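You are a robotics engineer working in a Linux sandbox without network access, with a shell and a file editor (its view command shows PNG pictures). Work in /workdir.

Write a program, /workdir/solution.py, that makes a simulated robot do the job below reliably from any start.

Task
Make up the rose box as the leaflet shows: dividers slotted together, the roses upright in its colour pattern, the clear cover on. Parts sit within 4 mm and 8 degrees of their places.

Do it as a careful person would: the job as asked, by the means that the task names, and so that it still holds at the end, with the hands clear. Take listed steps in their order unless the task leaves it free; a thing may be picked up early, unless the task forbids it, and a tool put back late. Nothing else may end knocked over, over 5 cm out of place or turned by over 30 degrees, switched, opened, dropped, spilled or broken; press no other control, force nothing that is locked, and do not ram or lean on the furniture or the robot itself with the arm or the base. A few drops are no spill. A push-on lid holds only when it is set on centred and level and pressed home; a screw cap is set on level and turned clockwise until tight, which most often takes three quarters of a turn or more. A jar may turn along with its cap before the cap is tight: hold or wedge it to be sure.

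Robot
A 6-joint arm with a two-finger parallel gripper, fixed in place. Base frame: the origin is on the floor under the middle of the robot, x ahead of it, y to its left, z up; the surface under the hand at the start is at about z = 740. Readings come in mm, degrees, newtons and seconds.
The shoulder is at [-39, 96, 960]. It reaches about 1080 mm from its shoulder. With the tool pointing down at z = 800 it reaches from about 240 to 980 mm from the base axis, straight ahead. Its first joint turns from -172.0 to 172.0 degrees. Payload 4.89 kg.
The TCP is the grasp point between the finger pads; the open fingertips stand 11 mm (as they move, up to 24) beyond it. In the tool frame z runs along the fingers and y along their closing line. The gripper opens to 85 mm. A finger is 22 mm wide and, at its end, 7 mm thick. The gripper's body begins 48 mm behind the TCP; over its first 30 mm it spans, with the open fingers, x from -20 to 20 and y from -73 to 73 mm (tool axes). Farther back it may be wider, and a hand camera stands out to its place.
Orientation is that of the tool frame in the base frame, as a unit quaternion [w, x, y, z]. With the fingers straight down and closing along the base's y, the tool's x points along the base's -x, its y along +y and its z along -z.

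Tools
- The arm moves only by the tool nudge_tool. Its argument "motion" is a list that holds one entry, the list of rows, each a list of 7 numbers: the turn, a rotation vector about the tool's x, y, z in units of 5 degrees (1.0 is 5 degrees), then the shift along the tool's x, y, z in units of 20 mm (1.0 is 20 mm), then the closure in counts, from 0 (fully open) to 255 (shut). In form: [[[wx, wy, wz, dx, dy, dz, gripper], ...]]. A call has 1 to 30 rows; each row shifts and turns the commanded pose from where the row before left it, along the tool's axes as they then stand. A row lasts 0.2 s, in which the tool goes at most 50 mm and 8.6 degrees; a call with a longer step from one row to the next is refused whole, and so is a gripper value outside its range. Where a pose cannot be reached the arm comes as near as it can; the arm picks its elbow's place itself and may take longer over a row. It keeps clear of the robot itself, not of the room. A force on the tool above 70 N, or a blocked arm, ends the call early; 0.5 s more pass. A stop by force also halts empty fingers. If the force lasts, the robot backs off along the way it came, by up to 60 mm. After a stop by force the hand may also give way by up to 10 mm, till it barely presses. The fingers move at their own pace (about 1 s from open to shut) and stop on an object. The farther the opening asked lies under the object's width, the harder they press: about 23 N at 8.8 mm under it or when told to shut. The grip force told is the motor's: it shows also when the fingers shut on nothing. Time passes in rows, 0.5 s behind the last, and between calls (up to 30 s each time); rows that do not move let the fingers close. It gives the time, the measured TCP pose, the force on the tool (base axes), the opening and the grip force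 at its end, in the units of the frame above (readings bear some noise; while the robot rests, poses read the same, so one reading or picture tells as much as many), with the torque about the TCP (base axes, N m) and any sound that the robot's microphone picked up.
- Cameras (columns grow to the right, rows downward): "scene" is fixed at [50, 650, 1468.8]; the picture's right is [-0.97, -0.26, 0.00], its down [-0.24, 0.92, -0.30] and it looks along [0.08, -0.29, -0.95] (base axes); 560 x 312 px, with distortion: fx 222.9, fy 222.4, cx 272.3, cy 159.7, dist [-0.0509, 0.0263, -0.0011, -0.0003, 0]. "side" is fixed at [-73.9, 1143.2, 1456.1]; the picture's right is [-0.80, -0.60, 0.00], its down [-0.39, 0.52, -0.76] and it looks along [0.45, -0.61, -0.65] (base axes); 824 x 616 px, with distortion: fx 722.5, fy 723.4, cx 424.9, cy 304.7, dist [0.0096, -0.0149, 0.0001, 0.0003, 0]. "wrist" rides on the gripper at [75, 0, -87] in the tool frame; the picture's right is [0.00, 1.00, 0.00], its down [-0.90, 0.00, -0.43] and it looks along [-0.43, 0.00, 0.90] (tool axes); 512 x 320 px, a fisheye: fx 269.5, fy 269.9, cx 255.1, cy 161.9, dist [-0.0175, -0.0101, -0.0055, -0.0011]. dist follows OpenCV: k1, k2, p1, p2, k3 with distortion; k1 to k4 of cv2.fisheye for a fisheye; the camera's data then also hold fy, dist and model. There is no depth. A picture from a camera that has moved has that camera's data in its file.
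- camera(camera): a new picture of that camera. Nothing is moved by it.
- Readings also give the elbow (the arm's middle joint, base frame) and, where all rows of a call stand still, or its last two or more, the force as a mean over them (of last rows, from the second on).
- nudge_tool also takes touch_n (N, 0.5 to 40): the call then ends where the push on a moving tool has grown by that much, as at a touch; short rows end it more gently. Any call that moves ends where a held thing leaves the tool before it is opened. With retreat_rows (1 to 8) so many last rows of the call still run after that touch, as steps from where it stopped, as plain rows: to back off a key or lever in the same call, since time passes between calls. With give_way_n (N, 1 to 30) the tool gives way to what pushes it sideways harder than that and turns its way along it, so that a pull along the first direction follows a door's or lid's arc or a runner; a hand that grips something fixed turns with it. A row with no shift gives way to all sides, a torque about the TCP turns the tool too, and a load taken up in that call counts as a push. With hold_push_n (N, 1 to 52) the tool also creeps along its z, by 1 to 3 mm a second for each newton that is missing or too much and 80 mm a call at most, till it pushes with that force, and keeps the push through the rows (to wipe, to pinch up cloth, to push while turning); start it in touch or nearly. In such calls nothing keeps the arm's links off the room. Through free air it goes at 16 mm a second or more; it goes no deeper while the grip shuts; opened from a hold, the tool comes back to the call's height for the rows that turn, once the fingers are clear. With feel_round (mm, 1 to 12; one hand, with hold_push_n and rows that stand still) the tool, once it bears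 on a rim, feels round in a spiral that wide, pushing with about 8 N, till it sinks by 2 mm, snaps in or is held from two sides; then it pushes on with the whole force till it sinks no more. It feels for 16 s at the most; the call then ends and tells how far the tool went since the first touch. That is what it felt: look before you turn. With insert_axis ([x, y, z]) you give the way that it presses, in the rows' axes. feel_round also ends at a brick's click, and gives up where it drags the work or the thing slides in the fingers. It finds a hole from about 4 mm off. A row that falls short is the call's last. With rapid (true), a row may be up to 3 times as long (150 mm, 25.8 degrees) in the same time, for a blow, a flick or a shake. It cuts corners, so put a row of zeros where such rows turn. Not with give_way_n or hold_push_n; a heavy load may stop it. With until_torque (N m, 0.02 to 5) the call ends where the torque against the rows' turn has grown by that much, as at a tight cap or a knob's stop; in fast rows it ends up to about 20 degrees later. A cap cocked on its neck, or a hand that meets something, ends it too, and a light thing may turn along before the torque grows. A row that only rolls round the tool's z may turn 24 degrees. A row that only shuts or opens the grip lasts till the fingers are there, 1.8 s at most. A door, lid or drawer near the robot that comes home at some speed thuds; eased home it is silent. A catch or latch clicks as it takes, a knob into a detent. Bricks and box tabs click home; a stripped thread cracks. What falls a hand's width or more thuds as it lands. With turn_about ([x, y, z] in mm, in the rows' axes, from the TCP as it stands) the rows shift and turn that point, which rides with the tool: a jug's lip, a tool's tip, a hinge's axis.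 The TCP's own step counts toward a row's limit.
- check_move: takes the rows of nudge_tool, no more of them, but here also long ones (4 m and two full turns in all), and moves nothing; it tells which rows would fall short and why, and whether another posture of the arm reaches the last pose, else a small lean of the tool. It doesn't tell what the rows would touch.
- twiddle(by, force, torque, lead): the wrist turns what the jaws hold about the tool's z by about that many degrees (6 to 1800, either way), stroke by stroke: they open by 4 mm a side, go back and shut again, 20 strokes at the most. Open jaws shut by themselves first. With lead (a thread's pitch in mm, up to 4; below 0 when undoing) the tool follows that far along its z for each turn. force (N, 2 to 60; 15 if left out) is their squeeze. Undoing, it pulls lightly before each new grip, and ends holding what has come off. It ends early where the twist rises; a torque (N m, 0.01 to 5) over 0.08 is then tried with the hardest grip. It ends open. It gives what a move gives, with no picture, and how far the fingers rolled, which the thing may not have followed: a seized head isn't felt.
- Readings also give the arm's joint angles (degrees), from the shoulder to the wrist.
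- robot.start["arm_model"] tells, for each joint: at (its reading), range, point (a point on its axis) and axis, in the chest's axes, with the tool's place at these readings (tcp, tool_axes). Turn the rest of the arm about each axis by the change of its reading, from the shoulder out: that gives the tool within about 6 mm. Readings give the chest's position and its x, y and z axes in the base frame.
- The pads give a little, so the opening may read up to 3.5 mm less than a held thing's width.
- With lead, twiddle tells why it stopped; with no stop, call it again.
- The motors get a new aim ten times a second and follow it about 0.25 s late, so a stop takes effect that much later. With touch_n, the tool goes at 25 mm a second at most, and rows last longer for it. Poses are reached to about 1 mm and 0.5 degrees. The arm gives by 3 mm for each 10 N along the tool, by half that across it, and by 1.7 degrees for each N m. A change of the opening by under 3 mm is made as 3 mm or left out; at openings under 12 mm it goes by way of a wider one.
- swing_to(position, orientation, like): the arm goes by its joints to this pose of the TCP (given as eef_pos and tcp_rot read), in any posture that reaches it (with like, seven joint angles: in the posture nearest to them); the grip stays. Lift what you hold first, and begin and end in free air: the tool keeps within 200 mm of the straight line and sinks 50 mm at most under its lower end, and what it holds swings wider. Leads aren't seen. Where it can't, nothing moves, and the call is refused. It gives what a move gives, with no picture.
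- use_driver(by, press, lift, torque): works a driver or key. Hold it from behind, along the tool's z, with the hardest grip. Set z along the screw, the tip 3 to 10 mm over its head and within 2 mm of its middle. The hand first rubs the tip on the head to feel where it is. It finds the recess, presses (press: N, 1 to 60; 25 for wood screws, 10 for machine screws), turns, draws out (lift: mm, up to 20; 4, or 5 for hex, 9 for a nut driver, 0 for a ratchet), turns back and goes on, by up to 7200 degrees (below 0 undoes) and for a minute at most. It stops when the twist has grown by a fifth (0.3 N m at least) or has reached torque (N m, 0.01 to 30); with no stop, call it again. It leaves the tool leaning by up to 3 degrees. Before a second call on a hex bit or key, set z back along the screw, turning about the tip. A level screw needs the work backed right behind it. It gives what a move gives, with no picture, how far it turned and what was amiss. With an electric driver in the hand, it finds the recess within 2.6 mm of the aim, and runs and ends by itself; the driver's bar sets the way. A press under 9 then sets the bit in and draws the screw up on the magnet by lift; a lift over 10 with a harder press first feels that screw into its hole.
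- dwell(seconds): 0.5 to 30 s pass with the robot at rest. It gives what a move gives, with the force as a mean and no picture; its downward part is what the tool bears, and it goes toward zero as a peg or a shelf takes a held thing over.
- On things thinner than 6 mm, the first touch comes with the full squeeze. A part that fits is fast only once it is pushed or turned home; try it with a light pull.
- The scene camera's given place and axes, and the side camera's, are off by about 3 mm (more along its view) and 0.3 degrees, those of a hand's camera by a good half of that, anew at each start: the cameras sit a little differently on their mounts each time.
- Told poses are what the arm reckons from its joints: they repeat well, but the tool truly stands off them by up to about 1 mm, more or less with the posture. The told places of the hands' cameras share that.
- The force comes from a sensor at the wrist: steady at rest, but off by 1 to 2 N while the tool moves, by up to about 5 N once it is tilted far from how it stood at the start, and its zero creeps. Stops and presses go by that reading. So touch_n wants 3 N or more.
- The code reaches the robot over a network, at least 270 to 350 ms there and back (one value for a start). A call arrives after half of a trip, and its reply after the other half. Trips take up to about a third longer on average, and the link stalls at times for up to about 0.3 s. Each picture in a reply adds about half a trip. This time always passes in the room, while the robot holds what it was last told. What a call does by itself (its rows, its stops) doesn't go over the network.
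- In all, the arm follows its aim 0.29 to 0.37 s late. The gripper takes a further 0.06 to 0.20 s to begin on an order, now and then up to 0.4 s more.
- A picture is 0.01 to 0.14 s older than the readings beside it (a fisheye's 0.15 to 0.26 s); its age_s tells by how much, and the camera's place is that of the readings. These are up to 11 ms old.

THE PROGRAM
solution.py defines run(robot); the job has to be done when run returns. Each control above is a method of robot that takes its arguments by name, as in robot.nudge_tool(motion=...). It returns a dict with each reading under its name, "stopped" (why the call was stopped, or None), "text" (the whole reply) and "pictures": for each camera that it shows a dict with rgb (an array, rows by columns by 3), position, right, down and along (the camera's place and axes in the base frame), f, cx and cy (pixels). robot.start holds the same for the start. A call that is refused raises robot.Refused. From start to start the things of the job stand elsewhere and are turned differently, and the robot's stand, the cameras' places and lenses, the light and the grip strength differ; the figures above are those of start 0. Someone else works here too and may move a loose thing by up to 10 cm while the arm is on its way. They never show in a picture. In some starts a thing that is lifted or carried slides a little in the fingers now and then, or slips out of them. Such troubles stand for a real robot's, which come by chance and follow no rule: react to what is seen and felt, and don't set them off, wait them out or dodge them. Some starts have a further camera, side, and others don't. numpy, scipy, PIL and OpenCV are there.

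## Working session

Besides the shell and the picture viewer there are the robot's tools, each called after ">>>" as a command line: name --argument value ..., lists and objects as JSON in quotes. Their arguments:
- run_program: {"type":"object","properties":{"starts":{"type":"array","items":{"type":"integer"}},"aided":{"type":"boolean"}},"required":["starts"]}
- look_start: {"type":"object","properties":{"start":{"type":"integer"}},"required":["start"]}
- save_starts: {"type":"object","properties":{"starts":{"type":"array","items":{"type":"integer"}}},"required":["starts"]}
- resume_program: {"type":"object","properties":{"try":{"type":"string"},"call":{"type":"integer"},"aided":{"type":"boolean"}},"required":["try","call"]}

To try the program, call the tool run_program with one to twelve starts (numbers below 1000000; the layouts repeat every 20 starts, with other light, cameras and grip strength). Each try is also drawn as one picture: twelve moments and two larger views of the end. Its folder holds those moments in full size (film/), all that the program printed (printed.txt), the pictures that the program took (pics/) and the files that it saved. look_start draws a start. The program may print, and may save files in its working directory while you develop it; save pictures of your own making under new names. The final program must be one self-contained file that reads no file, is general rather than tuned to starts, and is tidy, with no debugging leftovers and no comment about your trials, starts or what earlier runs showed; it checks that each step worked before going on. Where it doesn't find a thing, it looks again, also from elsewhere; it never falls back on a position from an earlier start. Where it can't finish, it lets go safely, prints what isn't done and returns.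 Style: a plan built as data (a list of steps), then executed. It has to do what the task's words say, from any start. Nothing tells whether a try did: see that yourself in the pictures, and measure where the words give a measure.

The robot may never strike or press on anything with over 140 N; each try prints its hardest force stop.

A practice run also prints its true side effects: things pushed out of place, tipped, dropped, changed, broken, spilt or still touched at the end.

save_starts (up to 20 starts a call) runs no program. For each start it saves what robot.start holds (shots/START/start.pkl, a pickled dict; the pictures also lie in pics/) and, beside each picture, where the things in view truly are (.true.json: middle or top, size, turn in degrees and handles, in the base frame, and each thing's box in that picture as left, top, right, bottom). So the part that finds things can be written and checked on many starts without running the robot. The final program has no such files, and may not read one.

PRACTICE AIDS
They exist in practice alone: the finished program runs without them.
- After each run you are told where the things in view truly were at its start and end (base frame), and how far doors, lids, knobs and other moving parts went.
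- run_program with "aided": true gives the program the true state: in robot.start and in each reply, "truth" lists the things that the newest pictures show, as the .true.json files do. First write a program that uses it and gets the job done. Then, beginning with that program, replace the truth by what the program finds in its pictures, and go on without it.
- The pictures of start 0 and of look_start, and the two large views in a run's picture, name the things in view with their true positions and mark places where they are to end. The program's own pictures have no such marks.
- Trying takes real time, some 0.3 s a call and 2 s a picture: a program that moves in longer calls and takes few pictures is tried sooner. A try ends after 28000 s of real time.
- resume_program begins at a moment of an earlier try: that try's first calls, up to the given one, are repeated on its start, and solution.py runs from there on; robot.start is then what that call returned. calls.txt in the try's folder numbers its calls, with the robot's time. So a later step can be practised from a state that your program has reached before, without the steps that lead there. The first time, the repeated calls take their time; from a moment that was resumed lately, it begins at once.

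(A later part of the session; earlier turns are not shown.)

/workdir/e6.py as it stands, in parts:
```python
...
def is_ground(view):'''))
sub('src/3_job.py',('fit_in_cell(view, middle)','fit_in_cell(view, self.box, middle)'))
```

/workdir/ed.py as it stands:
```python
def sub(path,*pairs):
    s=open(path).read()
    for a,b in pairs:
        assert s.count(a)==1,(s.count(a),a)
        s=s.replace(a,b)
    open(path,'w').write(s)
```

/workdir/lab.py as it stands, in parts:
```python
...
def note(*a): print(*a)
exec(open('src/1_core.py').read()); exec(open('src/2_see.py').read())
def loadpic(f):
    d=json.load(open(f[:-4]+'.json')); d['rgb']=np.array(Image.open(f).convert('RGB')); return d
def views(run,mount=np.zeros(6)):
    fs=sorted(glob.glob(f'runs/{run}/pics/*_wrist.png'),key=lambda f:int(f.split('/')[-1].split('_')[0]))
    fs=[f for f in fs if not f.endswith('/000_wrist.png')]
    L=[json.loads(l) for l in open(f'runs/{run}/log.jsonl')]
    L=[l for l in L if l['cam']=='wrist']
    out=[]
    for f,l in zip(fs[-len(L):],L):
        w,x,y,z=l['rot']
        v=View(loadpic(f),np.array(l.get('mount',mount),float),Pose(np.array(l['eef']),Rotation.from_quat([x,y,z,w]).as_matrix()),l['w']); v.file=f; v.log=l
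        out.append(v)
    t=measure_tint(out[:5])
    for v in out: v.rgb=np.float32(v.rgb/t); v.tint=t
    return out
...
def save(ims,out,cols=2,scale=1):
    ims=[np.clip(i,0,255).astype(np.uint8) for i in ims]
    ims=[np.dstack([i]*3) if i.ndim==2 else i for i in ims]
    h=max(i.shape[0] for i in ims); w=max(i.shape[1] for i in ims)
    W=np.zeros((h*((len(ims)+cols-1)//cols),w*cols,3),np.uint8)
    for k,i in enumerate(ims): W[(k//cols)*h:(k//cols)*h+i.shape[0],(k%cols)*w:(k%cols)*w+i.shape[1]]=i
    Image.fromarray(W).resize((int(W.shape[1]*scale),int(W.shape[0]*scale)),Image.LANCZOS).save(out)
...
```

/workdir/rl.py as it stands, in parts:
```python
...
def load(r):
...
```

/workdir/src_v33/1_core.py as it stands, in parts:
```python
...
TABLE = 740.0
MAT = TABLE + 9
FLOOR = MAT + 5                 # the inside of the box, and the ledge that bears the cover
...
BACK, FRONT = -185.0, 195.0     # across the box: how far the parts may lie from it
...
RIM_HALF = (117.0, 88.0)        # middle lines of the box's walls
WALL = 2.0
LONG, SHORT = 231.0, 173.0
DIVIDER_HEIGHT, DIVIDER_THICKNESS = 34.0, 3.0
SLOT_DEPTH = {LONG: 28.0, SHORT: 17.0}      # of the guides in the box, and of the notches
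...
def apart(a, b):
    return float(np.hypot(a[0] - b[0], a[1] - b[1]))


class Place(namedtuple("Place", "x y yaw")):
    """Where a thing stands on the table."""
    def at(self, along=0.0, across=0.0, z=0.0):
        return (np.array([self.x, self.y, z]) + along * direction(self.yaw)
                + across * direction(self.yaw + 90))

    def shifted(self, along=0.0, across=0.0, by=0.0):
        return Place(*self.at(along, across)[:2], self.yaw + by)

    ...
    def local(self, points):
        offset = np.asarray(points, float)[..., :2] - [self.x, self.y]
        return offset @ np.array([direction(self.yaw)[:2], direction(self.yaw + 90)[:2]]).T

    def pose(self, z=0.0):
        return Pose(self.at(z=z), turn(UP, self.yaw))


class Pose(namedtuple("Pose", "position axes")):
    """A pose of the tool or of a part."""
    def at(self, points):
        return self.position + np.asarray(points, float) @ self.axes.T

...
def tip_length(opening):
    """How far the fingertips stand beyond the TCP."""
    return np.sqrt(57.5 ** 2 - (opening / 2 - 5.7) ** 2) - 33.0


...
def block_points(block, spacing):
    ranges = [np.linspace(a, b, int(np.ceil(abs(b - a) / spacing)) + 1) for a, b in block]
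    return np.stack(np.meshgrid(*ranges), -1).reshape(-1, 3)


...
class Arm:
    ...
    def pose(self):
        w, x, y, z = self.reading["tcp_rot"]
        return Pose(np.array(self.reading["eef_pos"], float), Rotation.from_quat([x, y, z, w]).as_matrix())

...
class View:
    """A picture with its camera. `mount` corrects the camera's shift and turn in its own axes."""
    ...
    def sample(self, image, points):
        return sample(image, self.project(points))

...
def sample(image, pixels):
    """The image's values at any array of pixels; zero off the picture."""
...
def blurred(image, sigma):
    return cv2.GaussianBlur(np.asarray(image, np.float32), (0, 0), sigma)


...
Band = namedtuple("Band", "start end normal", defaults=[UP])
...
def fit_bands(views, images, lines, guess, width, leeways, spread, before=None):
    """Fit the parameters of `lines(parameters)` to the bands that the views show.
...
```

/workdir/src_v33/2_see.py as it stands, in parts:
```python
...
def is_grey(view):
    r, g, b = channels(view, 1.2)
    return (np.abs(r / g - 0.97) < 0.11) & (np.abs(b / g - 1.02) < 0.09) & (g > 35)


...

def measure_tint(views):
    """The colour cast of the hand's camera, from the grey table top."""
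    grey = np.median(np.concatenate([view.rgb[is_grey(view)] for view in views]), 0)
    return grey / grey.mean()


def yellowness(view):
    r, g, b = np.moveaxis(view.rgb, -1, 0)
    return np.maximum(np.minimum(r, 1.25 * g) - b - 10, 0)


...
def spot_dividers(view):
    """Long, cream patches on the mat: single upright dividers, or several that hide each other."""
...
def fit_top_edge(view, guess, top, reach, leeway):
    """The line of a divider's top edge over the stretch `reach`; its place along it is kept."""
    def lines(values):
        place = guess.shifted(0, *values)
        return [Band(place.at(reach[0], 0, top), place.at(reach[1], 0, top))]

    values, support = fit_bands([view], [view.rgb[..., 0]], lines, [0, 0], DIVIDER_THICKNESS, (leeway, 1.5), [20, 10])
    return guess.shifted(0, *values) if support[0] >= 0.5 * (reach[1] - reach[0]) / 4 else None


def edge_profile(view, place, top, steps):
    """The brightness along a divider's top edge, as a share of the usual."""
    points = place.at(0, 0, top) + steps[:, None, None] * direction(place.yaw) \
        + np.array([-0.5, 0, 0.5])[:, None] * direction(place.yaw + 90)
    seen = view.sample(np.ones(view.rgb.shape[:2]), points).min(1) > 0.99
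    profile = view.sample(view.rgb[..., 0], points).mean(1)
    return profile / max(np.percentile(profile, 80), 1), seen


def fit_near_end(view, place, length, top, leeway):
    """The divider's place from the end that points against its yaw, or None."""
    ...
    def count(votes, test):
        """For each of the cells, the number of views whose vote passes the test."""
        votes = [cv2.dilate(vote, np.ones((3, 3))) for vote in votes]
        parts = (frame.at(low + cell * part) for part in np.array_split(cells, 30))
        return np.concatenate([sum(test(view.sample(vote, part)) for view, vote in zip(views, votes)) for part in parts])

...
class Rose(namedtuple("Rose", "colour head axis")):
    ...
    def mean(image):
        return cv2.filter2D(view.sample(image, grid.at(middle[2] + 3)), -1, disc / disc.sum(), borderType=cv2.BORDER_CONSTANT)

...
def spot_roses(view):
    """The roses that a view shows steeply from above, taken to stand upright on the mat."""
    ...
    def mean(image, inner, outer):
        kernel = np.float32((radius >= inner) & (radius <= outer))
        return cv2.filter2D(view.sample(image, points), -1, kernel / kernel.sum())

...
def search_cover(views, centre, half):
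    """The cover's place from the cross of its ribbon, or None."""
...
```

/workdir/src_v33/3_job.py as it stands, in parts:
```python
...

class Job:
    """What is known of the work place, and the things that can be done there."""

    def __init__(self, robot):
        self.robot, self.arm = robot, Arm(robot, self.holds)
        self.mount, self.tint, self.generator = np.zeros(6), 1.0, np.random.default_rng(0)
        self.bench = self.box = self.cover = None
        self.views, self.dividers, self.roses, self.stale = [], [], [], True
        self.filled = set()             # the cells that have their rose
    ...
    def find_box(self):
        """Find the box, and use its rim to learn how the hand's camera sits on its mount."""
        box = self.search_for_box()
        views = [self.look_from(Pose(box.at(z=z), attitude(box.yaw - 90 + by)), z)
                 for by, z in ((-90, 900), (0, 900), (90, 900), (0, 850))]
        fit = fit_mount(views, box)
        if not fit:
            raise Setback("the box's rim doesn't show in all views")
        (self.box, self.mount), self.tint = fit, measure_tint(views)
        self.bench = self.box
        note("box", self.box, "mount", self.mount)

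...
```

View /workdir/o.png

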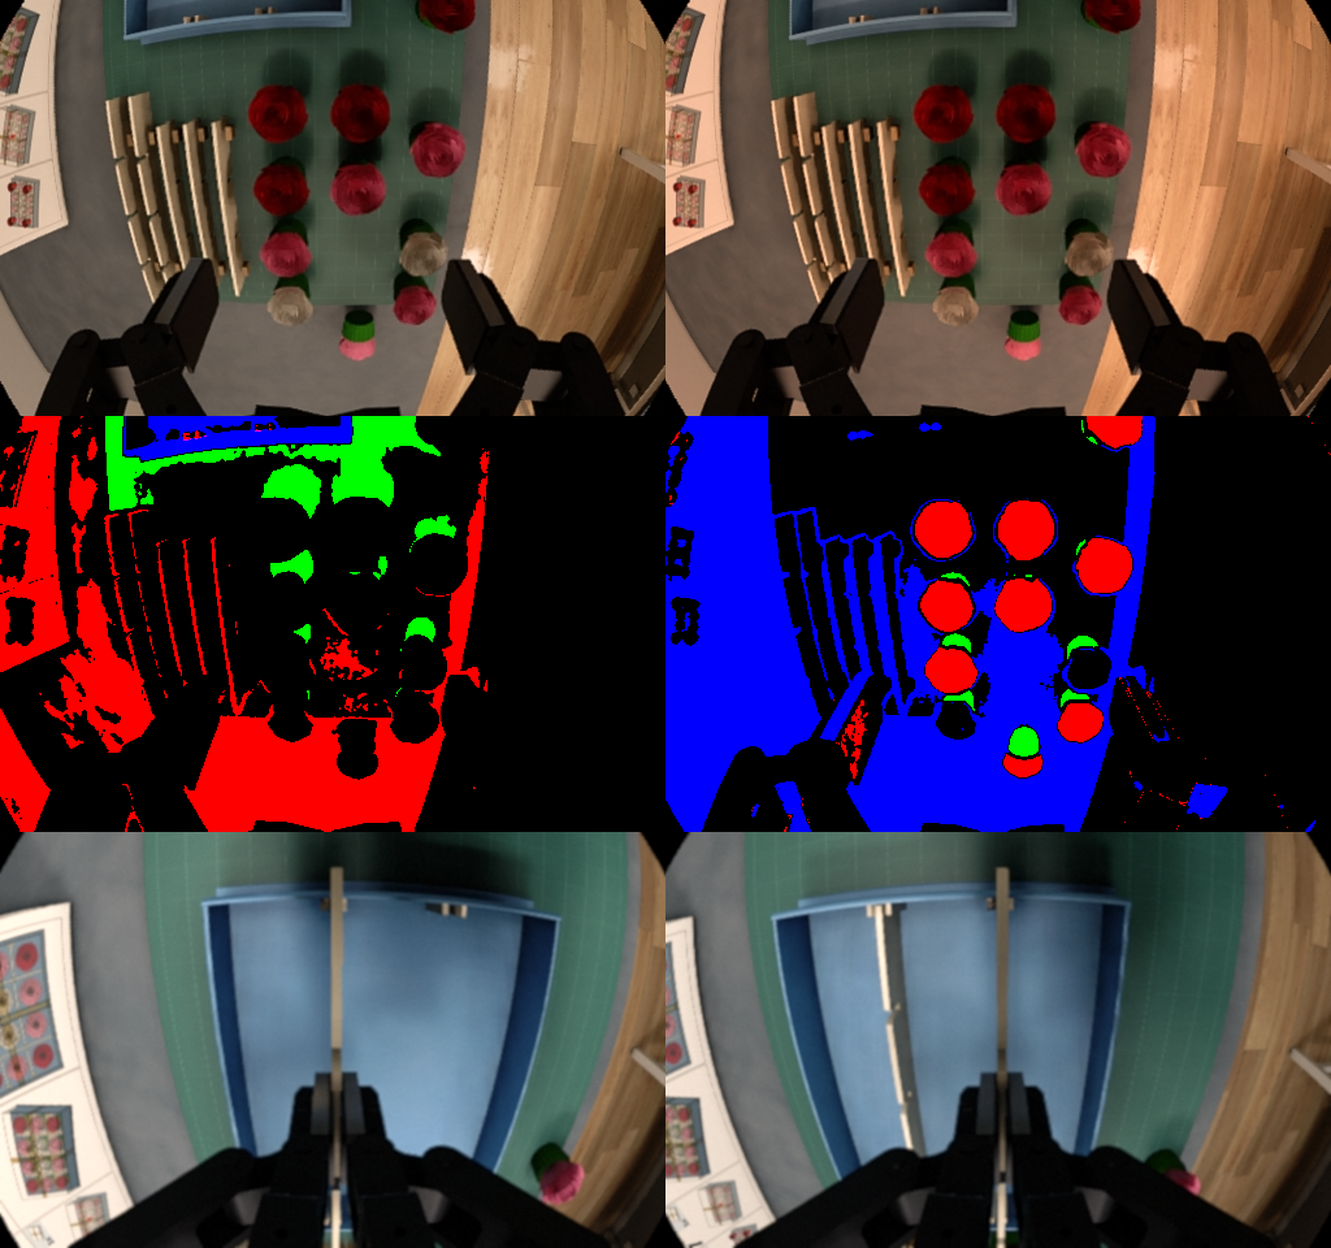

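```bash
cd /workdir && ls shots | wc -l; cat > t65.py <<'EOF'
from lab import *
import re,os
def first(run,k=12):
    fs=sorted(glob.glob(f'runs/{run}/pics/*_wrist.png'),key=lambda f:int(f.split('/')[-1].split('_')[0]))
    fs=[f for f in fs if not f.endswith('/000_wrist.png')]
    L=[json.loads(l) for l in open(f'runs/{run}/log.jsonl')]; L=[l for l in L if l['cam']=='wrist']
    out=[]
    for f,l in list(zip(fs[-len(L):],L))[:k]:
        w,x,y,z=l['rot']
        v=View(loadpic(f),np.array(l.get('mount',np.zeros(6)),float),Pose(np.array(l['eef']),Rotation.from_quat([x,y,z,w]).as_matrix()),l['w']); v.file=f; v.log=l; out.append(v)
    return out
def allruns():
    seen={}
    for r in sorted(os.listdir('runs')):
        try: txt=open(f'runs/{r}/dev.txt').read(); c=open(f'runs/{r}/calls.txt').read().count('\n')
        except Exception: continue
        m=re.search(r'#(\d+) picture wrist\nbox P\((.*?)\)',txt)
        if m and int(m.group(1))<14 and int(r[:3])>=15 and r[:3] not in ('033','034','035','036','037','038','039','040'): seen[r.split('start')[1]]=(r,Place(*eval(m.group(2))),int(m.group(1)))
    return list(seen.values())
if __name__=='__main__':
  for r,box,n in allruns():
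    V=[v for v in first(r,7) if v.log['n']<=n][-4:]
    def med(P):
        c=np.concatenate([v.sample(v.rgb,P)[v.sample(v.clear,P)>0.9] for v in V]); return np.median(c,0)
    G=lambda us,vs,z: np.array([box.at(u,w,z) for u in us for w in vs])
    floor=med(G(range(-80,81,10),range(-50,51,10),FLOOR)); mat=med(G(range(-110,111,10),(-130,-120,120,130),MAT)); tab=med(G(range(-150,151,10),(-200,-185,-170),TABLE))
    t=measure_tint(V); f=lambda c:'%.2f %.2f %3d'%(c[0]/c[1],c[2]/c[1],c[1])
    print(r[-3:],'tint',f(t*100)[:9],'| table',f(tab),'| mat',f(mat),'| floor',f(floor))
EOF
python3 t65.py > a.txt; wc -l a.txt; sort -k7 -n a.txt | awk 'NR<=7||NR%6==0' ; echo; sort -k7 -n a.txt | tail -8
```

```text
20
77 a.txt
147 tint 0.87 1.06 | table 0.86 1.08  89 | mat 0.52 0.98  77 | floor 0.64 1.29 115
200 tint 0.89 1.07 | table 0.86 1.10  90 | mat 0.56 0.99  80 | floor 0.65 1.30 115
204 tint 0.89 1.02 | table 0.88 1.03  89 | mat 0.56 0.92  80 | floor 0.66 1.24 122
240 tint 0.95 1.04 | table 0.88 1.11  75 | mat 0.52 0.99  65 | floor 0.65 1.32 104
254 tint 0.91 1.02 | table 0.88 1.03 104 | mat 0.59 0.92  90 | floor 0.69 1.22 140
100 tint 0.90 1.06 | table 0.89 1.07  88 | mat 0.54 0.99  78 | floor 0.67 1.28 116
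109 tint 0.91 1.01 | table 0.89 1.01 106 | mat 0.61 0.93 101 | floor 0.71 1.21 149
237 tint 0.92 1.06 | table 0.89 1.11  87 | mat 0.58 1.01  83 | floor 0.70 1.30 128
263 tint 0.91 1.05 | table 0.90 1.07 117 | mat 0.60 1.01 104 | floor 0.69 1.26 130
225 tint 0.92 1.07 | table 0.91 1.07 125 | mat 0.63 1.07 107 | floor 0.73 1.25 156
171 tint 0.92 0.98 | table 0.92 0.99  84 | mat 0.56 0.86  73 | floor 0.68 1.20 116
231 tint 0.93 0.98 | table 0.93 0.97  85 | mat 0.61 0.91  73 | floor 0.71 1.17 110
272 tint 0.94 1.01 | table 0.93 1.01 112 | mat 0.64 0.91  99 | floor 0.70 1.21 129
202 tint 0.98 1.00 | table 0.94 1.01  79 | mat 0.63 0.91  76 | floor 0.69 1.23 110
149 tint 0.95 1.05 | table 0.95 1.05 113 | mat 0.64 1.11  96 | floor 0.75 1.23 145
249 tint 0.95 0.95 | table 0.96 0.94  97 | mat 0.66 0.88  88 | floor 0.73 1.15 117
121 tint 0.98 0.99 | table 0.98 1.00 100 | mat 0.67 0.91  93 | floor 0.77 1.19 140
148 tint 0.98 1.01 | table 0.99 1.02 114 | mat 0.69 0.97 105 | floor 0.77 1.22 139

104 tint 0.99 0.98 | table 0.99 0.98  87 | mat 0.66 0.89  78 | floor 0.75 1.18 115
110 tint 0.99 0.96 | table 0.99 0.97  83 | mat 0.64 0.86  74 | floor 0.74 1.18 113
148 tint 0.98 1.01 | table 0.99 1.02 114 | mat 0.69 0.97 105 | floor 0.77 1.22 139
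271 tint 0.98 0.94 | table 0.99 0.95  95 | mat 0.69 0.86  85 | floor 0.74 1.16 113
229 tint 0.99 0.95 | table 1.00 0.95  98 | mat 0.67 0.98  79 | floor 0.75 1.16 118
270 tint 1.02 0.97 | table 1.02 0.97 131 | mat 0.74 0.92 115 | floor 0.81 1.15 149
144 tint 1.01 1.05 | table 1.03 1.06  82 | mat 0.65 0.94  71 | floor 0.76 1.28 108
260 tint 0.89 1.07 | table 1.09 0.90  77 | mat 0.71 0.80  72 | floor 0.81 1.10 114
```

```bash
cd /workdir && cat > e7.py <<'EOF'
from ed import sub
s=open('src/2_see.py').read()
old=s[s.index('def measure_tint('):s.index('def yellowness(')]
sub('src/2_see.py',(old,'''def measure_tint(views, box):
    """The colour cast of the hand's camera: roughly from the floor of the box, then from the grey table top."""
    floor = box.pose(FLOOR).at(block_points(((-80, 80), (-50, 50), (0, 0)), 10))
    rough = np.median(np.concatenate([view.sample(view.rgb, floor) for view in views]), 0) / BOX_COLOUR
    pixels = np.concatenate([blurred(view.rgb, 1.2).reshape(-1, 3) for view in views]) + 1
    ratios = pixels / rough
    grey = pixels[(np.ptp(ratios, axis=1) < 0.15 * ratios[:, 1]) & (np.abs(ratios[:, 1] - 0.85) < 0.5)]
    tint = np.median(grey, 0) if len(grey) > 2000 else rough
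    return tint / tint.mean()


def warmth(view):
    """An image in which board stands out, in light or shade, from the mat and from the box."""
    return view.rgb[..., 0] - 0.6 * view.rgb[..., 2]


'''))
sub('src/1_core.py',('''WALL = 2.0
''','''WALL = 2.0
BOX_COLOUR = (0.76, 1.0, 1.2)
'''))
sub('src/3_job.py',('''        (self.box, self.mount), self.tint = fit, measure_tint(views)
        self.bench = self.box
''','''        self.box, self.mount = fit
        self.bench, self.tint = self.box, measure_tint(views, self.box)
'''))
sub('lab.py',('''    t=measure_tint(out[:5])''','''    import re
    m=re.search(r'#(\\d+) picture wrist\\nbox P\\((.*?)\\)',open(f'runs/{run}/dev.txt').read())
    t=measure_tint([v for v in out if v.log['n']<=int(m.group(1))][-4:],Place(*eval(m.group(2))))'''))
EOF
python3 e7.py; cat > t66.py <<'EOF'
from t65 import *
D=[]
for r,box,n in allruns():
    V=[v for v in first(r,7) if v.log['n']<=n][-4:]
    g=np.median(np.concatenate([v.rgb[is_grey(v)] for v in V]),0); t=measure_tint(V,box)
    P=np.array([box.at(u,w,TABLE) for u in range(-150,151,10) for w in (-200,-185,-170)]); tab=np.median(np.concatenate([v.sample(v.rgb,P)[v.sample(v.clear,P)>0.9] for v in V]),0)
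    f=lambda c:(c/c[1])[::2]; D.append([*(f(t)-f(g)),*(f(t)-f(tab)),int(r[-3:])])
D=np.array(D); print(D[:,:4].mean(0),D[:,:4].std(0)); print(D[np.argsort(-np.abs(D[:,:4]).max(1))[:7]])
EOF
python3 t66.py; cat > t67.py <<'EOF'
from lab import *
import re
txt=open('runs/041_start263/dev.txt').read(); N={v.log['n']:v for v in views('041_start263')}
for n,h in re.findall(r'#(\d+) picture wrist\n  box.*\n  held P(\(.*?\))',txt):
    v=N[int(n)]; held=Place(*eval(h)); top=v.pose.position[2]-tip_length(3)+15
    out=[]
    for im in (v.rgb[...,0],warmth(v)):
        vals,sup=fit_bands([v],[im],lambda x:[Band(held.shifted(0,*x).at(4-LONG/2,0,top),held.shifted(0,*x).at(58-LONG/2,0,top))],[0,0],3.0,(3,1.5),[20,10]); out+=[vals,sup]
    print(n,top,*out,fit_near_end(v,held,LONG,top,7))
EOF
python3 t67.py
```

```text
[-0.016 -0.01  -0.011 -0.016] [0.029 0.023 0.012 0.009]
[[  0.188  -0.178  -0.011  -0.006 260.   ]
 [ -0.084   0.054  -0.019  -0.018 240.   ]
 [ -0.08   -0.021  -0.042  -0.036 202.   ]
 [ -0.054  -0.022  -0.027  -0.048 101.   ]
 [ -0.052  -0.03   -0.034  -0.041 261.   ]
 [ -0.05   -0.01   -0.02   -0.017 176.   ]
 [ -0.042  -0.017  -0.03   -0.023 164.   ]]
32 853.0535964510415 [ 0.101 -0.061] [11] [-0.026 -0.129] [13] Place(x=np.float64(453.1008552009087), y=np.float64(414.0000036569098), yaw=90.49)
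58 853.8535964510415 [0.928 0.347] [6] [0.49  0.111] [13] Place(x=np.float64(395.4982895981826), y=np.float64(414.39999268618027), yaw=90.49)
134 852.6535964510415 [ 0.236 -0.053] [6] [0.373 0.024] [13] Place(x=np.float64(394.89609052472025), y=np.float64(414.29998089454745), yaw=90.56)
275 852.3535964510415 [0.248 0.163] [6] [0.328 0.204] [13] Place(x=np.float64(395.20062831749715), y=np.float64(413.70000098695954), yaw=90.18)
351 852.6535964510415 [-0.387  0.246] [6] [0.326 0.642] [13] Place(x=np.float64(395.69842921982223), y=np.float64(414.5999938315289), yaw=90.45)
427 853.8535964510415 [-0.481  0.161] [6] [-0.259  0.299] [13] Place(x=np.float64(395.4), y=np.float64(414.09999999999997), yaw=90.58)
```

```bash
cd /workdir && cat > e8.py <<'EOF'
from ed import sub
s=open('src/2_see.py').read()
old=s[s.index('    rough = np.median(np.concatenate([view.sample(view.rgb, floor)'):s.index('def warmth(')]
sub('src/2_see.py',(old,'''    tint = np.median(np.concatenate([view.sample(view.rgb, floor) for view in views]), 0) / BOX_COLOUR
    pixels = np.concatenate([blurred(view.rgb, 1.2).reshape(-1, 3) for view in views])
    pixels = pixels[np.abs(pixels[:, 1] / tint[1] - 0.85) < 0.5]
    for _ in range(3):
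        ratios = pixels / tint
        grey = pixels[np.ptp(ratios, axis=1) < 0.15 * ratios[:, 1]]
        if len(grey) > 2000:
            tint = np.median(grey, 0)
    return tint / tint.mean()


'''),
('fit_bands([view], [view.rgb[..., 0]], lines, [0, 0], DIVIDER_THICKNESS','fit_bands([view], [warmth(view)], lines, [0, 0], DIVIDER_THICKNESS'))
EOF
python3 e8.py; python3 t66.py; cat > t68.py <<'EOF'
from t65 import *
import lab
R=allruns()[int(sys.argv[1])::2]
def edge(im,view,guess,top,reach,leeway):
    def lines(x):
        p=guess.shifted(0,*x); return [Band(p.at(reach[0],0,top),p.at(reach[1],0,top))]
    v,s=fit_bands([view],[im],lines,[0,0],3.0,(leeway,1.5),[20,10]); return guess.shifted(0,*v), s[0]/((reach[1]-reach[0])/4)
A=[]
for r,box,n in R:
    V=first(r,60); t=measure_tint([v for v in V if v.log['n']<=n][-4:],box); N={v.log['n']:v for v in V}
    for v in V: v.rgb=np.float32(v.rgb/t)
    txt=open(f'runs/{r}/dev.txt').read()
    for kind,pat in ((0,r'#(\d+) picture wrist\n  box.*\n  held P(\(.*?\)) P'),(1,r'#(\d+) picture wrist\n  blobs.*\ndivider P(\(.*?\))')):
        for k,(m,h) in enumerate(re.findall(pat,txt)):
            if int(m) not in N or 'SETBACK' in txt[:txt.index('#%s picture'%m)]: continue
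            v=N[int(m)]; p=Place(*eval(h)); L=LONG if k<2 else SHORT
            top=v.pose.position[2]-tip_length(3)+15 if kind==0 else 783
            reach=(4-L/2,58-L/2) if kind==0 else (8-L/2,L/2-30)
            (a,sa),(b,sb)=[edge(im,v,p,top,reach,3 if kind==0 else 5) for im in (v.rgb[...,0],warmth(v))]
            mid=np.mean(reach); d=a.local(b.at(mid))[1]
            ends=[]
            for f in (lambda v:v.rgb[...,0],warmth):
                class W: sample=v.sample; rgb=f(v)[...,None]
                e=fit_near_end(W,b,L,top,7); ends.append(p.local(e)[0] if e else np.nan)
            A.append((kind,sa,sb,d,b.yaw-a.yaw,ends[1]-ends[0],int(r[-3:])))
np.save(f'edge{sys.argv[1]}.npy',A)
EOF
(python3 t68.py 0 &) ; python3 t68.py 1; sleep 8; python3 -c "
import numpy as np; np.set_printoptions(suppress=True,precision=2,linewidth=200)
A=np.concatenate([np.load('edge0.npy'),np.load('edge1.npy')])
for k in (0,1):
    B=A[A[:,0]==k]; print(k,len(B)); print(np.nanpercentile(B[:,1:6],[0,2,10,50,90,98,100],axis=0)); print('nan',np.isnan(B[:,5]).sum())
"
```

```text
[-0.022 -0.015 -0.017 -0.021] [0.031 0.025 0.012 0.012]
[[  0.202  -0.182   0.003  -0.01  260.   ]
 [ -0.086  -0.033  -0.048  -0.048 202.   ]
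 [ -0.081   0.057  -0.015  -0.015 240.   ]
 [ -0.058  -0.042  -0.039  -0.053 261.   ]
 [ -0.058  -0.029  -0.028  -0.036 176.   ]
 [ -0.057  -0.024  -0.03   -0.051 101.   ]
 [ -0.041  -0.056  -0.038  -0.055 102.   ]]
0 209
[[ 0.74  0.81 -0.05 -0.16 -0.1 ]
 [ 0.81  0.89 -0.02 -0.09 -0.1 ]
 [ 0.81  0.89 -0.01 -0.04 -0.1 ]
 [ 0.96  0.96 -0.   -0.    0.  ]
 [ 0.96  0.96  0.02  0.06  0.  ]
 [ 0.96  0.96  0.04  0.12  0.  ]
 [ 0.96  0.96  0.06  0.24  0.  ]]
nan 0
1 231
[[ 0.95  0.93 -0.05 -0.06 -1.  ]
 [ 0.95  0.95 -0.02 -0.03 -0.4 ]
 [ 0.97  0.97 -0.01 -0.02 -0.1 ]
 [ 0.98  0.98  0.   -0.    0.  ]
 [ 0.99  0.99  0.02  0.01  0.  ]
 [ 0.99  0.99  0.02  0.03  0.  ]
 [ 0.99  0.99  0.06  0.06  0.1 ]]
nan 0
```

```bash
cd /workdir && cat > e9.py <<'EOF'
from ed import sub
s=open('src/2_see.py').read()
old=s[s.index('def measure_tint('):s.index('def warmth(')]
sub('src/2_see.py',(old,'''def measure_tint(views, box):
    """The colour cast of the hand's camera: roughly from the floor of the box, then from the grey table beside it."""
    def colours(z, *ranges):
        points = np.concatenate([box.pose(z).at(block_points(((-90, 90), across, (0, 0)), 5)) for across in ranges])
        return np.concatenate([view.sample(blurred(view.rgb, 1.2), points)[view.sample(view.clear, points) > 0.9]
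                               for view in views])

    rough = np.median(colours(FLOOR, (-50, 50)), 0) / BOX_COLOUR
    beside = colours(TABLE, (-205, -160), (160, 205))
    grey = beside[np.ptp(beside / rough, axis=1) < 0.18 * beside[:, 1] / rough[1]]
    tint = np.median(grey, 0) if len(grey) > 100 else rough
    return tint / tint.mean()


'''),
('''    profile = view.sample(view.rgb[..., 0], points).mean(1)
    return profile / max''','''    profile = view.sample(warmth(view), points).mean(1)
    return profile / max'''))
EOF
python3 e9.py; python3 t66.py; cat > t69.py <<'EOF'
from t65 import *
exec(open('src/3_job.py').read().split('class Job')[0])
note=lambda *a:None
import lab; lab.note=note
R=allruns()[int(sys.argv[1])::2]
for r,box,n in R:
    V=first(r,14); k=[v.log['n'] for v in V].index(n); cal=V[k-3:k+1]; S=V[k+1:k+6]; raw=[v.rgb for v in S]
    g=np.median(np.concatenate([v.rgb[is_grey(v)] for v in cal]),0); out=[]
    for t in (g/g.mean(),measure_tint(cal,box)):
        for v,x in zip(S,raw): v.rgb=np.float32(x/t)
        roses=[]
        for _,rose in sorted([(apart(q.head,v.position),q) for v in S for q in spot_roses(v) if box.local(q.head)[1]>BACK],key=lambda e:e[0]):
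            if all(apart(rose.head,o.head)>32 for o in roses): roses.append(rose)
        c=Counter(q.colour for q in roses); B=[b for v in S for b in spot_dividers(v) if abs(box.local(b.place)[0]-285)<80 and -150<box.local(b.place)[1]<20]
        out.append((c['white'],c['pink'],c['red'],len(B)>0,bool(search_cover(S,box,650))))
    if out[0]!=(2,6,4,True,True) or out[0]!=out[1]: print(r,*out,flush=True)
EOF
(python3 t69.py 0 >a.txt &) ; python3 t69.py 1 >b.txt; sleep 10; cat a.txt b.txt
```

```text
[-0.008  0.006 -0.004 -0.   ] [0.027 0.024 0.003 0.003]
[[  0.193  -0.172  -0.006   0.001 260.   ]
 [ -0.074   0.077  -0.009   0.005 240.   ]
 [ -0.047   0.014  -0.009  -0.001 202.   ]
 [ -0.037   0.042  -0.005  -0.006 237.   ]
 [ -0.04    0.003  -0.011  -0.003 176.   ]
 [ -0.039   0.029  -0.009  -0.003 200.   ]
 [ -0.032   0.028  -0.005   0.001 101.   ]]
022_start108 (3, 6, 4, True, True) (2, 6, 4, True, True)
023_start120 (2, 6, 4, True, True) (3, 6, 4, True, True)
024_start144 (3, 6, 4, True, True) (3, 6, 4, True, True)
025_start167 (3, 6, 4, True, True) (3, 6, 4, True, True)
025_start169 (2, 5, 4, True, True) (2, 5, 4, True, True)
025_start173 (3, 6, 4, True, True) (3, 6, 4, True, True)
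027_start183 (2, 6, 4, True, True) (4, 6, 4, True, True)
028_start203 (2, 6, 4, True, True) (3, 6, 4, True, True)
028_start207 (3, 6, 4, True, True) (3, 6, 4, True, True)
030_start225 (3, 6, 4, True, True) (3, 6, 4, True, True)
030_start232 (3, 6, 4, True, True) (2, 6, 4, True, True)
031_start249 (2, 5, 4, True, True) (2, 5, 4, True, True)
031_start252 (3, 6, 4, True, True) (2, 6, 4, True, True)
041_start265 (3, 6, 4, True, True) (3, 6, 4, True, True)
041_start269 (2, 5, 4, True, True) (2, 5, 4, True, True)
022_start105 (3, 6, 4, True, True) (2, 6, 4, True, True)
022_start107 (2, 6, 4, True, True) (3, 6, 4, True, True)
022_start109 (2, 5, 4, True, True) (2, 5, 4, True, True)
024_start140 (4, 6, 4, True, True) (4, 6, 4, True, True)
024_start143 (3, 6, 4, True, True) (3, 6, 4, True, True)
024_start149 (2, 5, 4, True, True) (2, 5, 4, True, True)
025_start164 (2, 6, 4, True, True) (3, 6, 4, True, True)
025_start171 (3, 6, 4, True, True) (3, 6, 4, True, True)
025_start174 (3, 6, 4, True, True) (3, 6, 4, True, True)
027_start182 (2, 6, 4, True, False) (3, 6, 4, True, False)
028_start200 (2, 6, 4, True, True) (3, 6, 4, True, True)
028_start204 (2, 6, 4, True, True) (3, 6, 4, True, True)
028_start213 (2, 6, 4, True, True) (3, 6, 4, True, True)
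030_start223 (2, 6, 4, True, True) (3, 6, 4, True, True)
030_start229 (2, 5, 4, True, True) (2, 5, 4, True, True)
030_start231 (2, 6, 4, True, True) (3, 6, 4, True, True)
031_start240 (2, 6, 4, True, True) (3, 6, 4, True, True)
031_start245 (3, 6, 4, True, True) (3, 6, 3, True, True)
041_start260 (0, 2, 1, False, True) (2, 6, 4, True, True)
```

```bash
cd /workdir && cat > t70.py <<'EOF'
from t65 import *
import lab; lab.note=lambda *a:None
R=[x for x in allruns() if x[0][-3:] in '120 144 167 173 183 203 207 225 265 107 140 143 164 171 174 182 200 204 213 223 231 240 245'.split()][int(sys.argv[1])::2]
for r,box,n in R:
    V=first(r,14); k=[v.log['n'] for v in V].index(n); cal=V[k-3:k+1]; S=V[k+1:k+6]; t=measure_tint(cal,box)
    for v in S: v.rgb=np.float32(v.rgb/t)
    roses=[]
    for _,rose in sorted([(apart(q.head,v.position),q) for v in S for q in spot_roses(v) if box.local(q.head)[1]>BACK],key=lambda e:e[0]):
        if all(apart(rose.head,o.head)>32 for o in roses): roses.append(rose)
    print(r[-3:],[tuple(box.local(q.head).round().astype(int).tolist()) for q in roses if q.colour=='white' or r[-3:]=='245' and q.colour=='red'],end='; ',flush=True)
EOF
(python3 t70.py 0 >a.txt &) ; python3 t70.py 1 >b.txt; sleep 4; cat a.txt b.txt; echo; for s in 269 261 270 272 279; do echo "== $s"; grep -v "^   #" runs/041_start$s/dev.txt | grep -A400 "STEP clear" | grep "SETBACK\|stand up\|strays (.\+)\|INJECT\|rose match.* [3-9][0-9]\.[0-9]* .* \|  put" | grep -v "put \[.\{4,6\} .\{4,6\} *-\?[01]\.[0-9 ]*\] 40" | cut -c1-140; done
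```

```text
107 [(378, 38), (316, 163), (-365, 217)]; 140 [(378, 38), (316, 163), (-290, 65), (-367, 218)]; 144 [(378, 42), (315, 167), (-363, 216)]; 167 [(379, 39), (316, 164), (-359, 217)]; 173 [(378, 40), (315, 165), (-365, 216)]; 182 [(378, 41), (315, 165), (164, -158)]; 200 [(378, 39), (315, 164), (-355, 218)]; 204 [(379, 39), (316, 164), (-363, 217)]; 213 [(377, 39), (315, 164), (-360, 217)]; 225 [(378, 39), (315, 163), (-399, 179)]; 240 [(377, 39), (315, 164), (-362, 216)]; 265 [(377, 40), (314, 165), (-407, 172)]; 120 [(379, 39), (316, 164), (-359, 216)]; 143 [(378, 39), (316, 163), (-369, 217)]; 164 [(378, 40), (315, 164), (-365, 216)]; 171 [(379, 38), (316, 163), (-365, 217)]; 174 [(378, 38), (316, 163), (-334, 218)]; 183 [(379, 39), (316, 163), (-366, 218), (-275, -135)]; 203 [(378, 42), (315, 166), (-358, 215)]; 207 [(378, 39), (316, 163), (-368, 216)]; 223 [(378, 39), (315, 163), (-363, 216)]; 231 [(378, 40), (316, 164), (-363, 216)]; 245 [(377, 40), (253, 165), (180, 102), (-52, 167), (314, 165), (471, 261)]; 
== 269
INJECT rose 2 3
SETBACK stopped in row 1: the held thing left the tool
INJECT rose 11 12
SETBACK stopped in row 1: the held thing left the tool
strays ((pink [ -1.85 -38.26] 820.50))
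  stand up -15.66 4.24 ([ 1.23 -0.35 14.64] [-0.08  0.02 -1.  ] [-0.27 -0.96  0.  ] 52.00)
INJECT rose 6 7
SETBACK stopped in row 1: the held thing left the tool
strays ((pink [-97.81 -62.42] 795.50))
   rose match [588.06 329.11 801.23] 53.06 -89.34 0.94
  stand up -89.34 53.06 ([ 0.09 -7.9  16.94] [-0.    0.42 -0.91] [1.   0.01 0.  ] 52.00)
   rose match [560.03 890.53 762.08] 79.73 85.13 0.94
  stand up 85.13 81.00 ([-0.62 -7.32 12.72] [ 0.04  0.5  -0.87] [ 1.   -0.08  0.  ] 52.00)
   rose match [595.93 228.55 770.73] 74.44 -156.03 0.95
  stand up -156.03 81.00 ([-8.63 -3.84 11.26] [ 0.59  0.26 -0.77] [-0.41  0.91  0.  ] 52.00)
SETBACK the fingers met something on the way down
   rose match [596.15 228.65 770.35] 74.68 -156.14 0.96
  stand up -156.14 81.00 ([-8.09 -6.52 10.39] [ 0.55  0.44 -0.71] [ 0.63 -0.78  0.  ] 52.00)
SETBACK the fingers met something on the way down
   rose match [595.94 228.61 770.24] 74.26 -156.52 0.96
  stand up -156.52 81.00 ([ 0.    0.   14.69] [ 0.  0. -1.] [-0.4   0.92  0.  ] 52.00)
   rose match [370.17 688.77 769.7 ] 74.43 -113.33 0.95
  stand up -113.33 81.00 ([-2.91 -6.75 12.72] [ 0.2   0.46 -0.87] [-0.92  0.4   0.  ] 52.00)
  put [ 0.5   0.3  29.75] 40.20
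SETBACK the rose met something on the way down
   rose match [370.09 688.35 770.24] 74.17 -112.44 0.96
  stand up -112.44 81.00 ([-1.09 -8.36 12.04] [ 0.07  0.57 -0.82] [ 0.99 -0.13  0.  ] 52.00)
SETBACK stopped in row 12: the held thing left the tool
strays ((pink [-16.84 -32.33] 815.50) (white [-28.93   9.64] 800.50))
   rose match [555.61 408.14 826.14] 58.99 -53.88 0.93
  stand up -53.88 58.99 ([ 4.33 -5.93 12.72] [-0.29  0.4  -0.87] [-0.81 -0.59  0.  ] 52.00)
  put [ 0.86 -0.03  5.25] 40.20
SETBACK the fingers met something on the way down
  put [ 0.24  0.73 -0.39] 39.90
== 261
INJECT rose 6 12
SETBACK stopped in row 1: the held thing left the tool
   rose match [723.92 190.4  768.33] 87.96 45.02 0.94
  stand up 45.02 81.00 ([-8.38 -8.38 12.82] [ 0.  0. -1.] [0.71 0.71 0.  ] 65.00)
  put [-0.34 -0.34 -0.62] 53.60
   rose match [698.36 340.08 766.02] 95.43 -152.08 0.95
  stand up -152.08 81.00 ([-6.17 -5.74 12.04] [ 0.42  0.39 -0.82] [ 0.68 -0.73  0.  ] 52.00)
INJECT rose 8 11
SETBACK stopped in row 1: the held thing left the tool
strays ((pink [96.25  1.65] 800.50))
   rose match [777.82 174.58 800.36] 54.02 134.44 0.95
  stand up 134.44 54.02 ([-3.52  3.59 13.81] [ 0.24 -0.24 -0.94] [-0.71 -0.7   0.  ] 52.00)
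INJECT rose 9 13
SETBACK stopped in row 1: the held thing left the tool
strays ((pink [ 94.58 -68.4 ] 800.50))
   rose match [825.07 220.37 797.68] 93.50 90.07 0.95
  stand up 90.07 93.50 ([  0.02 -11.98  15.43] [ 0.  0. -1.] [-0.  1.  0.] 65.00)
  put [0.93 0.64 2.63] 53.20
   rose match [697.4  338.28 770.92] 74.31 -151.64 0.96
  stand up -151.64 81.00 ([-1.13 -0.61 16.22] [ 0.44  0.24 -0.87] [-0.47  0.88  0.  ] 52.00)
SETBACK the part isn't in the fingers
strays ((pink [-46.01  16.21] 850.50))
   rose match [904.49  44.23 801.21] 1.82 170.91 0.94
   rose match [666.37  84.66 788.91] 12.13 -164.53 0.97
  put [ 0.3   0.07 -0.69] 38.40
  put [0.04 0.83 7.21] 40.40
SETBACK the part isn't in the fingers
strays ((pink [-46.03  16.37] 855.50))
   rose match [904.73  43.94 799.79] 1.98 -170.40 0.96
== 270
  put [-0.36 -0.15 -0.99] 39.20
   rose match [568.8   96.88 794.82] 14.80 173.60 0.96
  put [ 0.36  0.03 -0.89] 39.20
   rose match [496.98  50.45 794.58] 11.11 143.80 0.95
INJECT rose 0 10
SETBACK stopped in row 1: the held thing left the tool
strays ((pink [-46.12  17.07] 850.50))
  put [-0.21  0.14 -1.19] 39.20
INJECT rose 7 11
SETBACK stopped in row 1: the held thing left the tool
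strays ((pink [-46.14  17.23] 850.50))
   rose match [469.45 376.05 759.51] 81.10 135.37 0.86
  stand up 135.37 81.00 ([-6.72  6.63 11.26] [ 0.46 -0.45 -0.77] [-0.7  -0.71  0.  ] 52.00)
SETBACK the part isn't in the fingers
strays ((pink [-46.11  16.99] 855.50))
SETBACK the part isn't in the fingers
strays ((pink [-46.12  17.07] 855.50))
== 272
INJECT rose 2 11
SETBACK stopped in row 1: the held thing left the tool
  put [ 0.17  0.35 -0.39] 39.90
  put [ 0.65  0.35 -0.49] 39.90
INJECT rose 2 3
SETBACK stopped in row 1: the held thing left the tool
  put [-0.29 -0.07 -1.19] 39.90
   rose match [511.34 891.45 759.53] 80.65 88.48 0.80
  stand up 88.48 81.00 ([-0.16 -6.21 13.32] [ 0.01  0.42 -0.91] [-1.    0.03  0.  ] 52.00)
SETBACK the part isn't in the fingers
   rose match [512.09 887.58 759.05] 81.37 91.19 0.80
  stand up 91.19 81.00 ([ 0.13 -6.21 13.32] [-0.01  0.42 -0.91] [1.   0.02 0.  ] 52.00)
  put [-0.13  0.19 -0.42] 38.30
   rose match [318.36 582.8  762.08] 94.68 -112.73 0.91
  stand up -112.73 81.00 ([-3.65 -8.71 11.26] [ 0.25  0.59 -0.77] [-0.92  0.39  0.  ] 52.00)
SETBACK stopped in row 7: the held thing left the tool
== 279
INJECT rose 0 3
SETBACK stopped in row 1: the held thing left the tool
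   rose match [620.08  94.44 795.64] 6.69 -156.05 0.94
INJECT rose 5 10
SETBACK stopped in row 1: the held thing left the tool
SETBACK the fingers met something on the way down
SETBACK the fingers met something on the way down
INJECT rose 1 10
SETBACK stopped in row 1: the held thing left the tool
strays ((pink [-46.13  17.16] 855.50))
   rose match [906.03  46.62 799.29] 18.09 164.38 0.96
```

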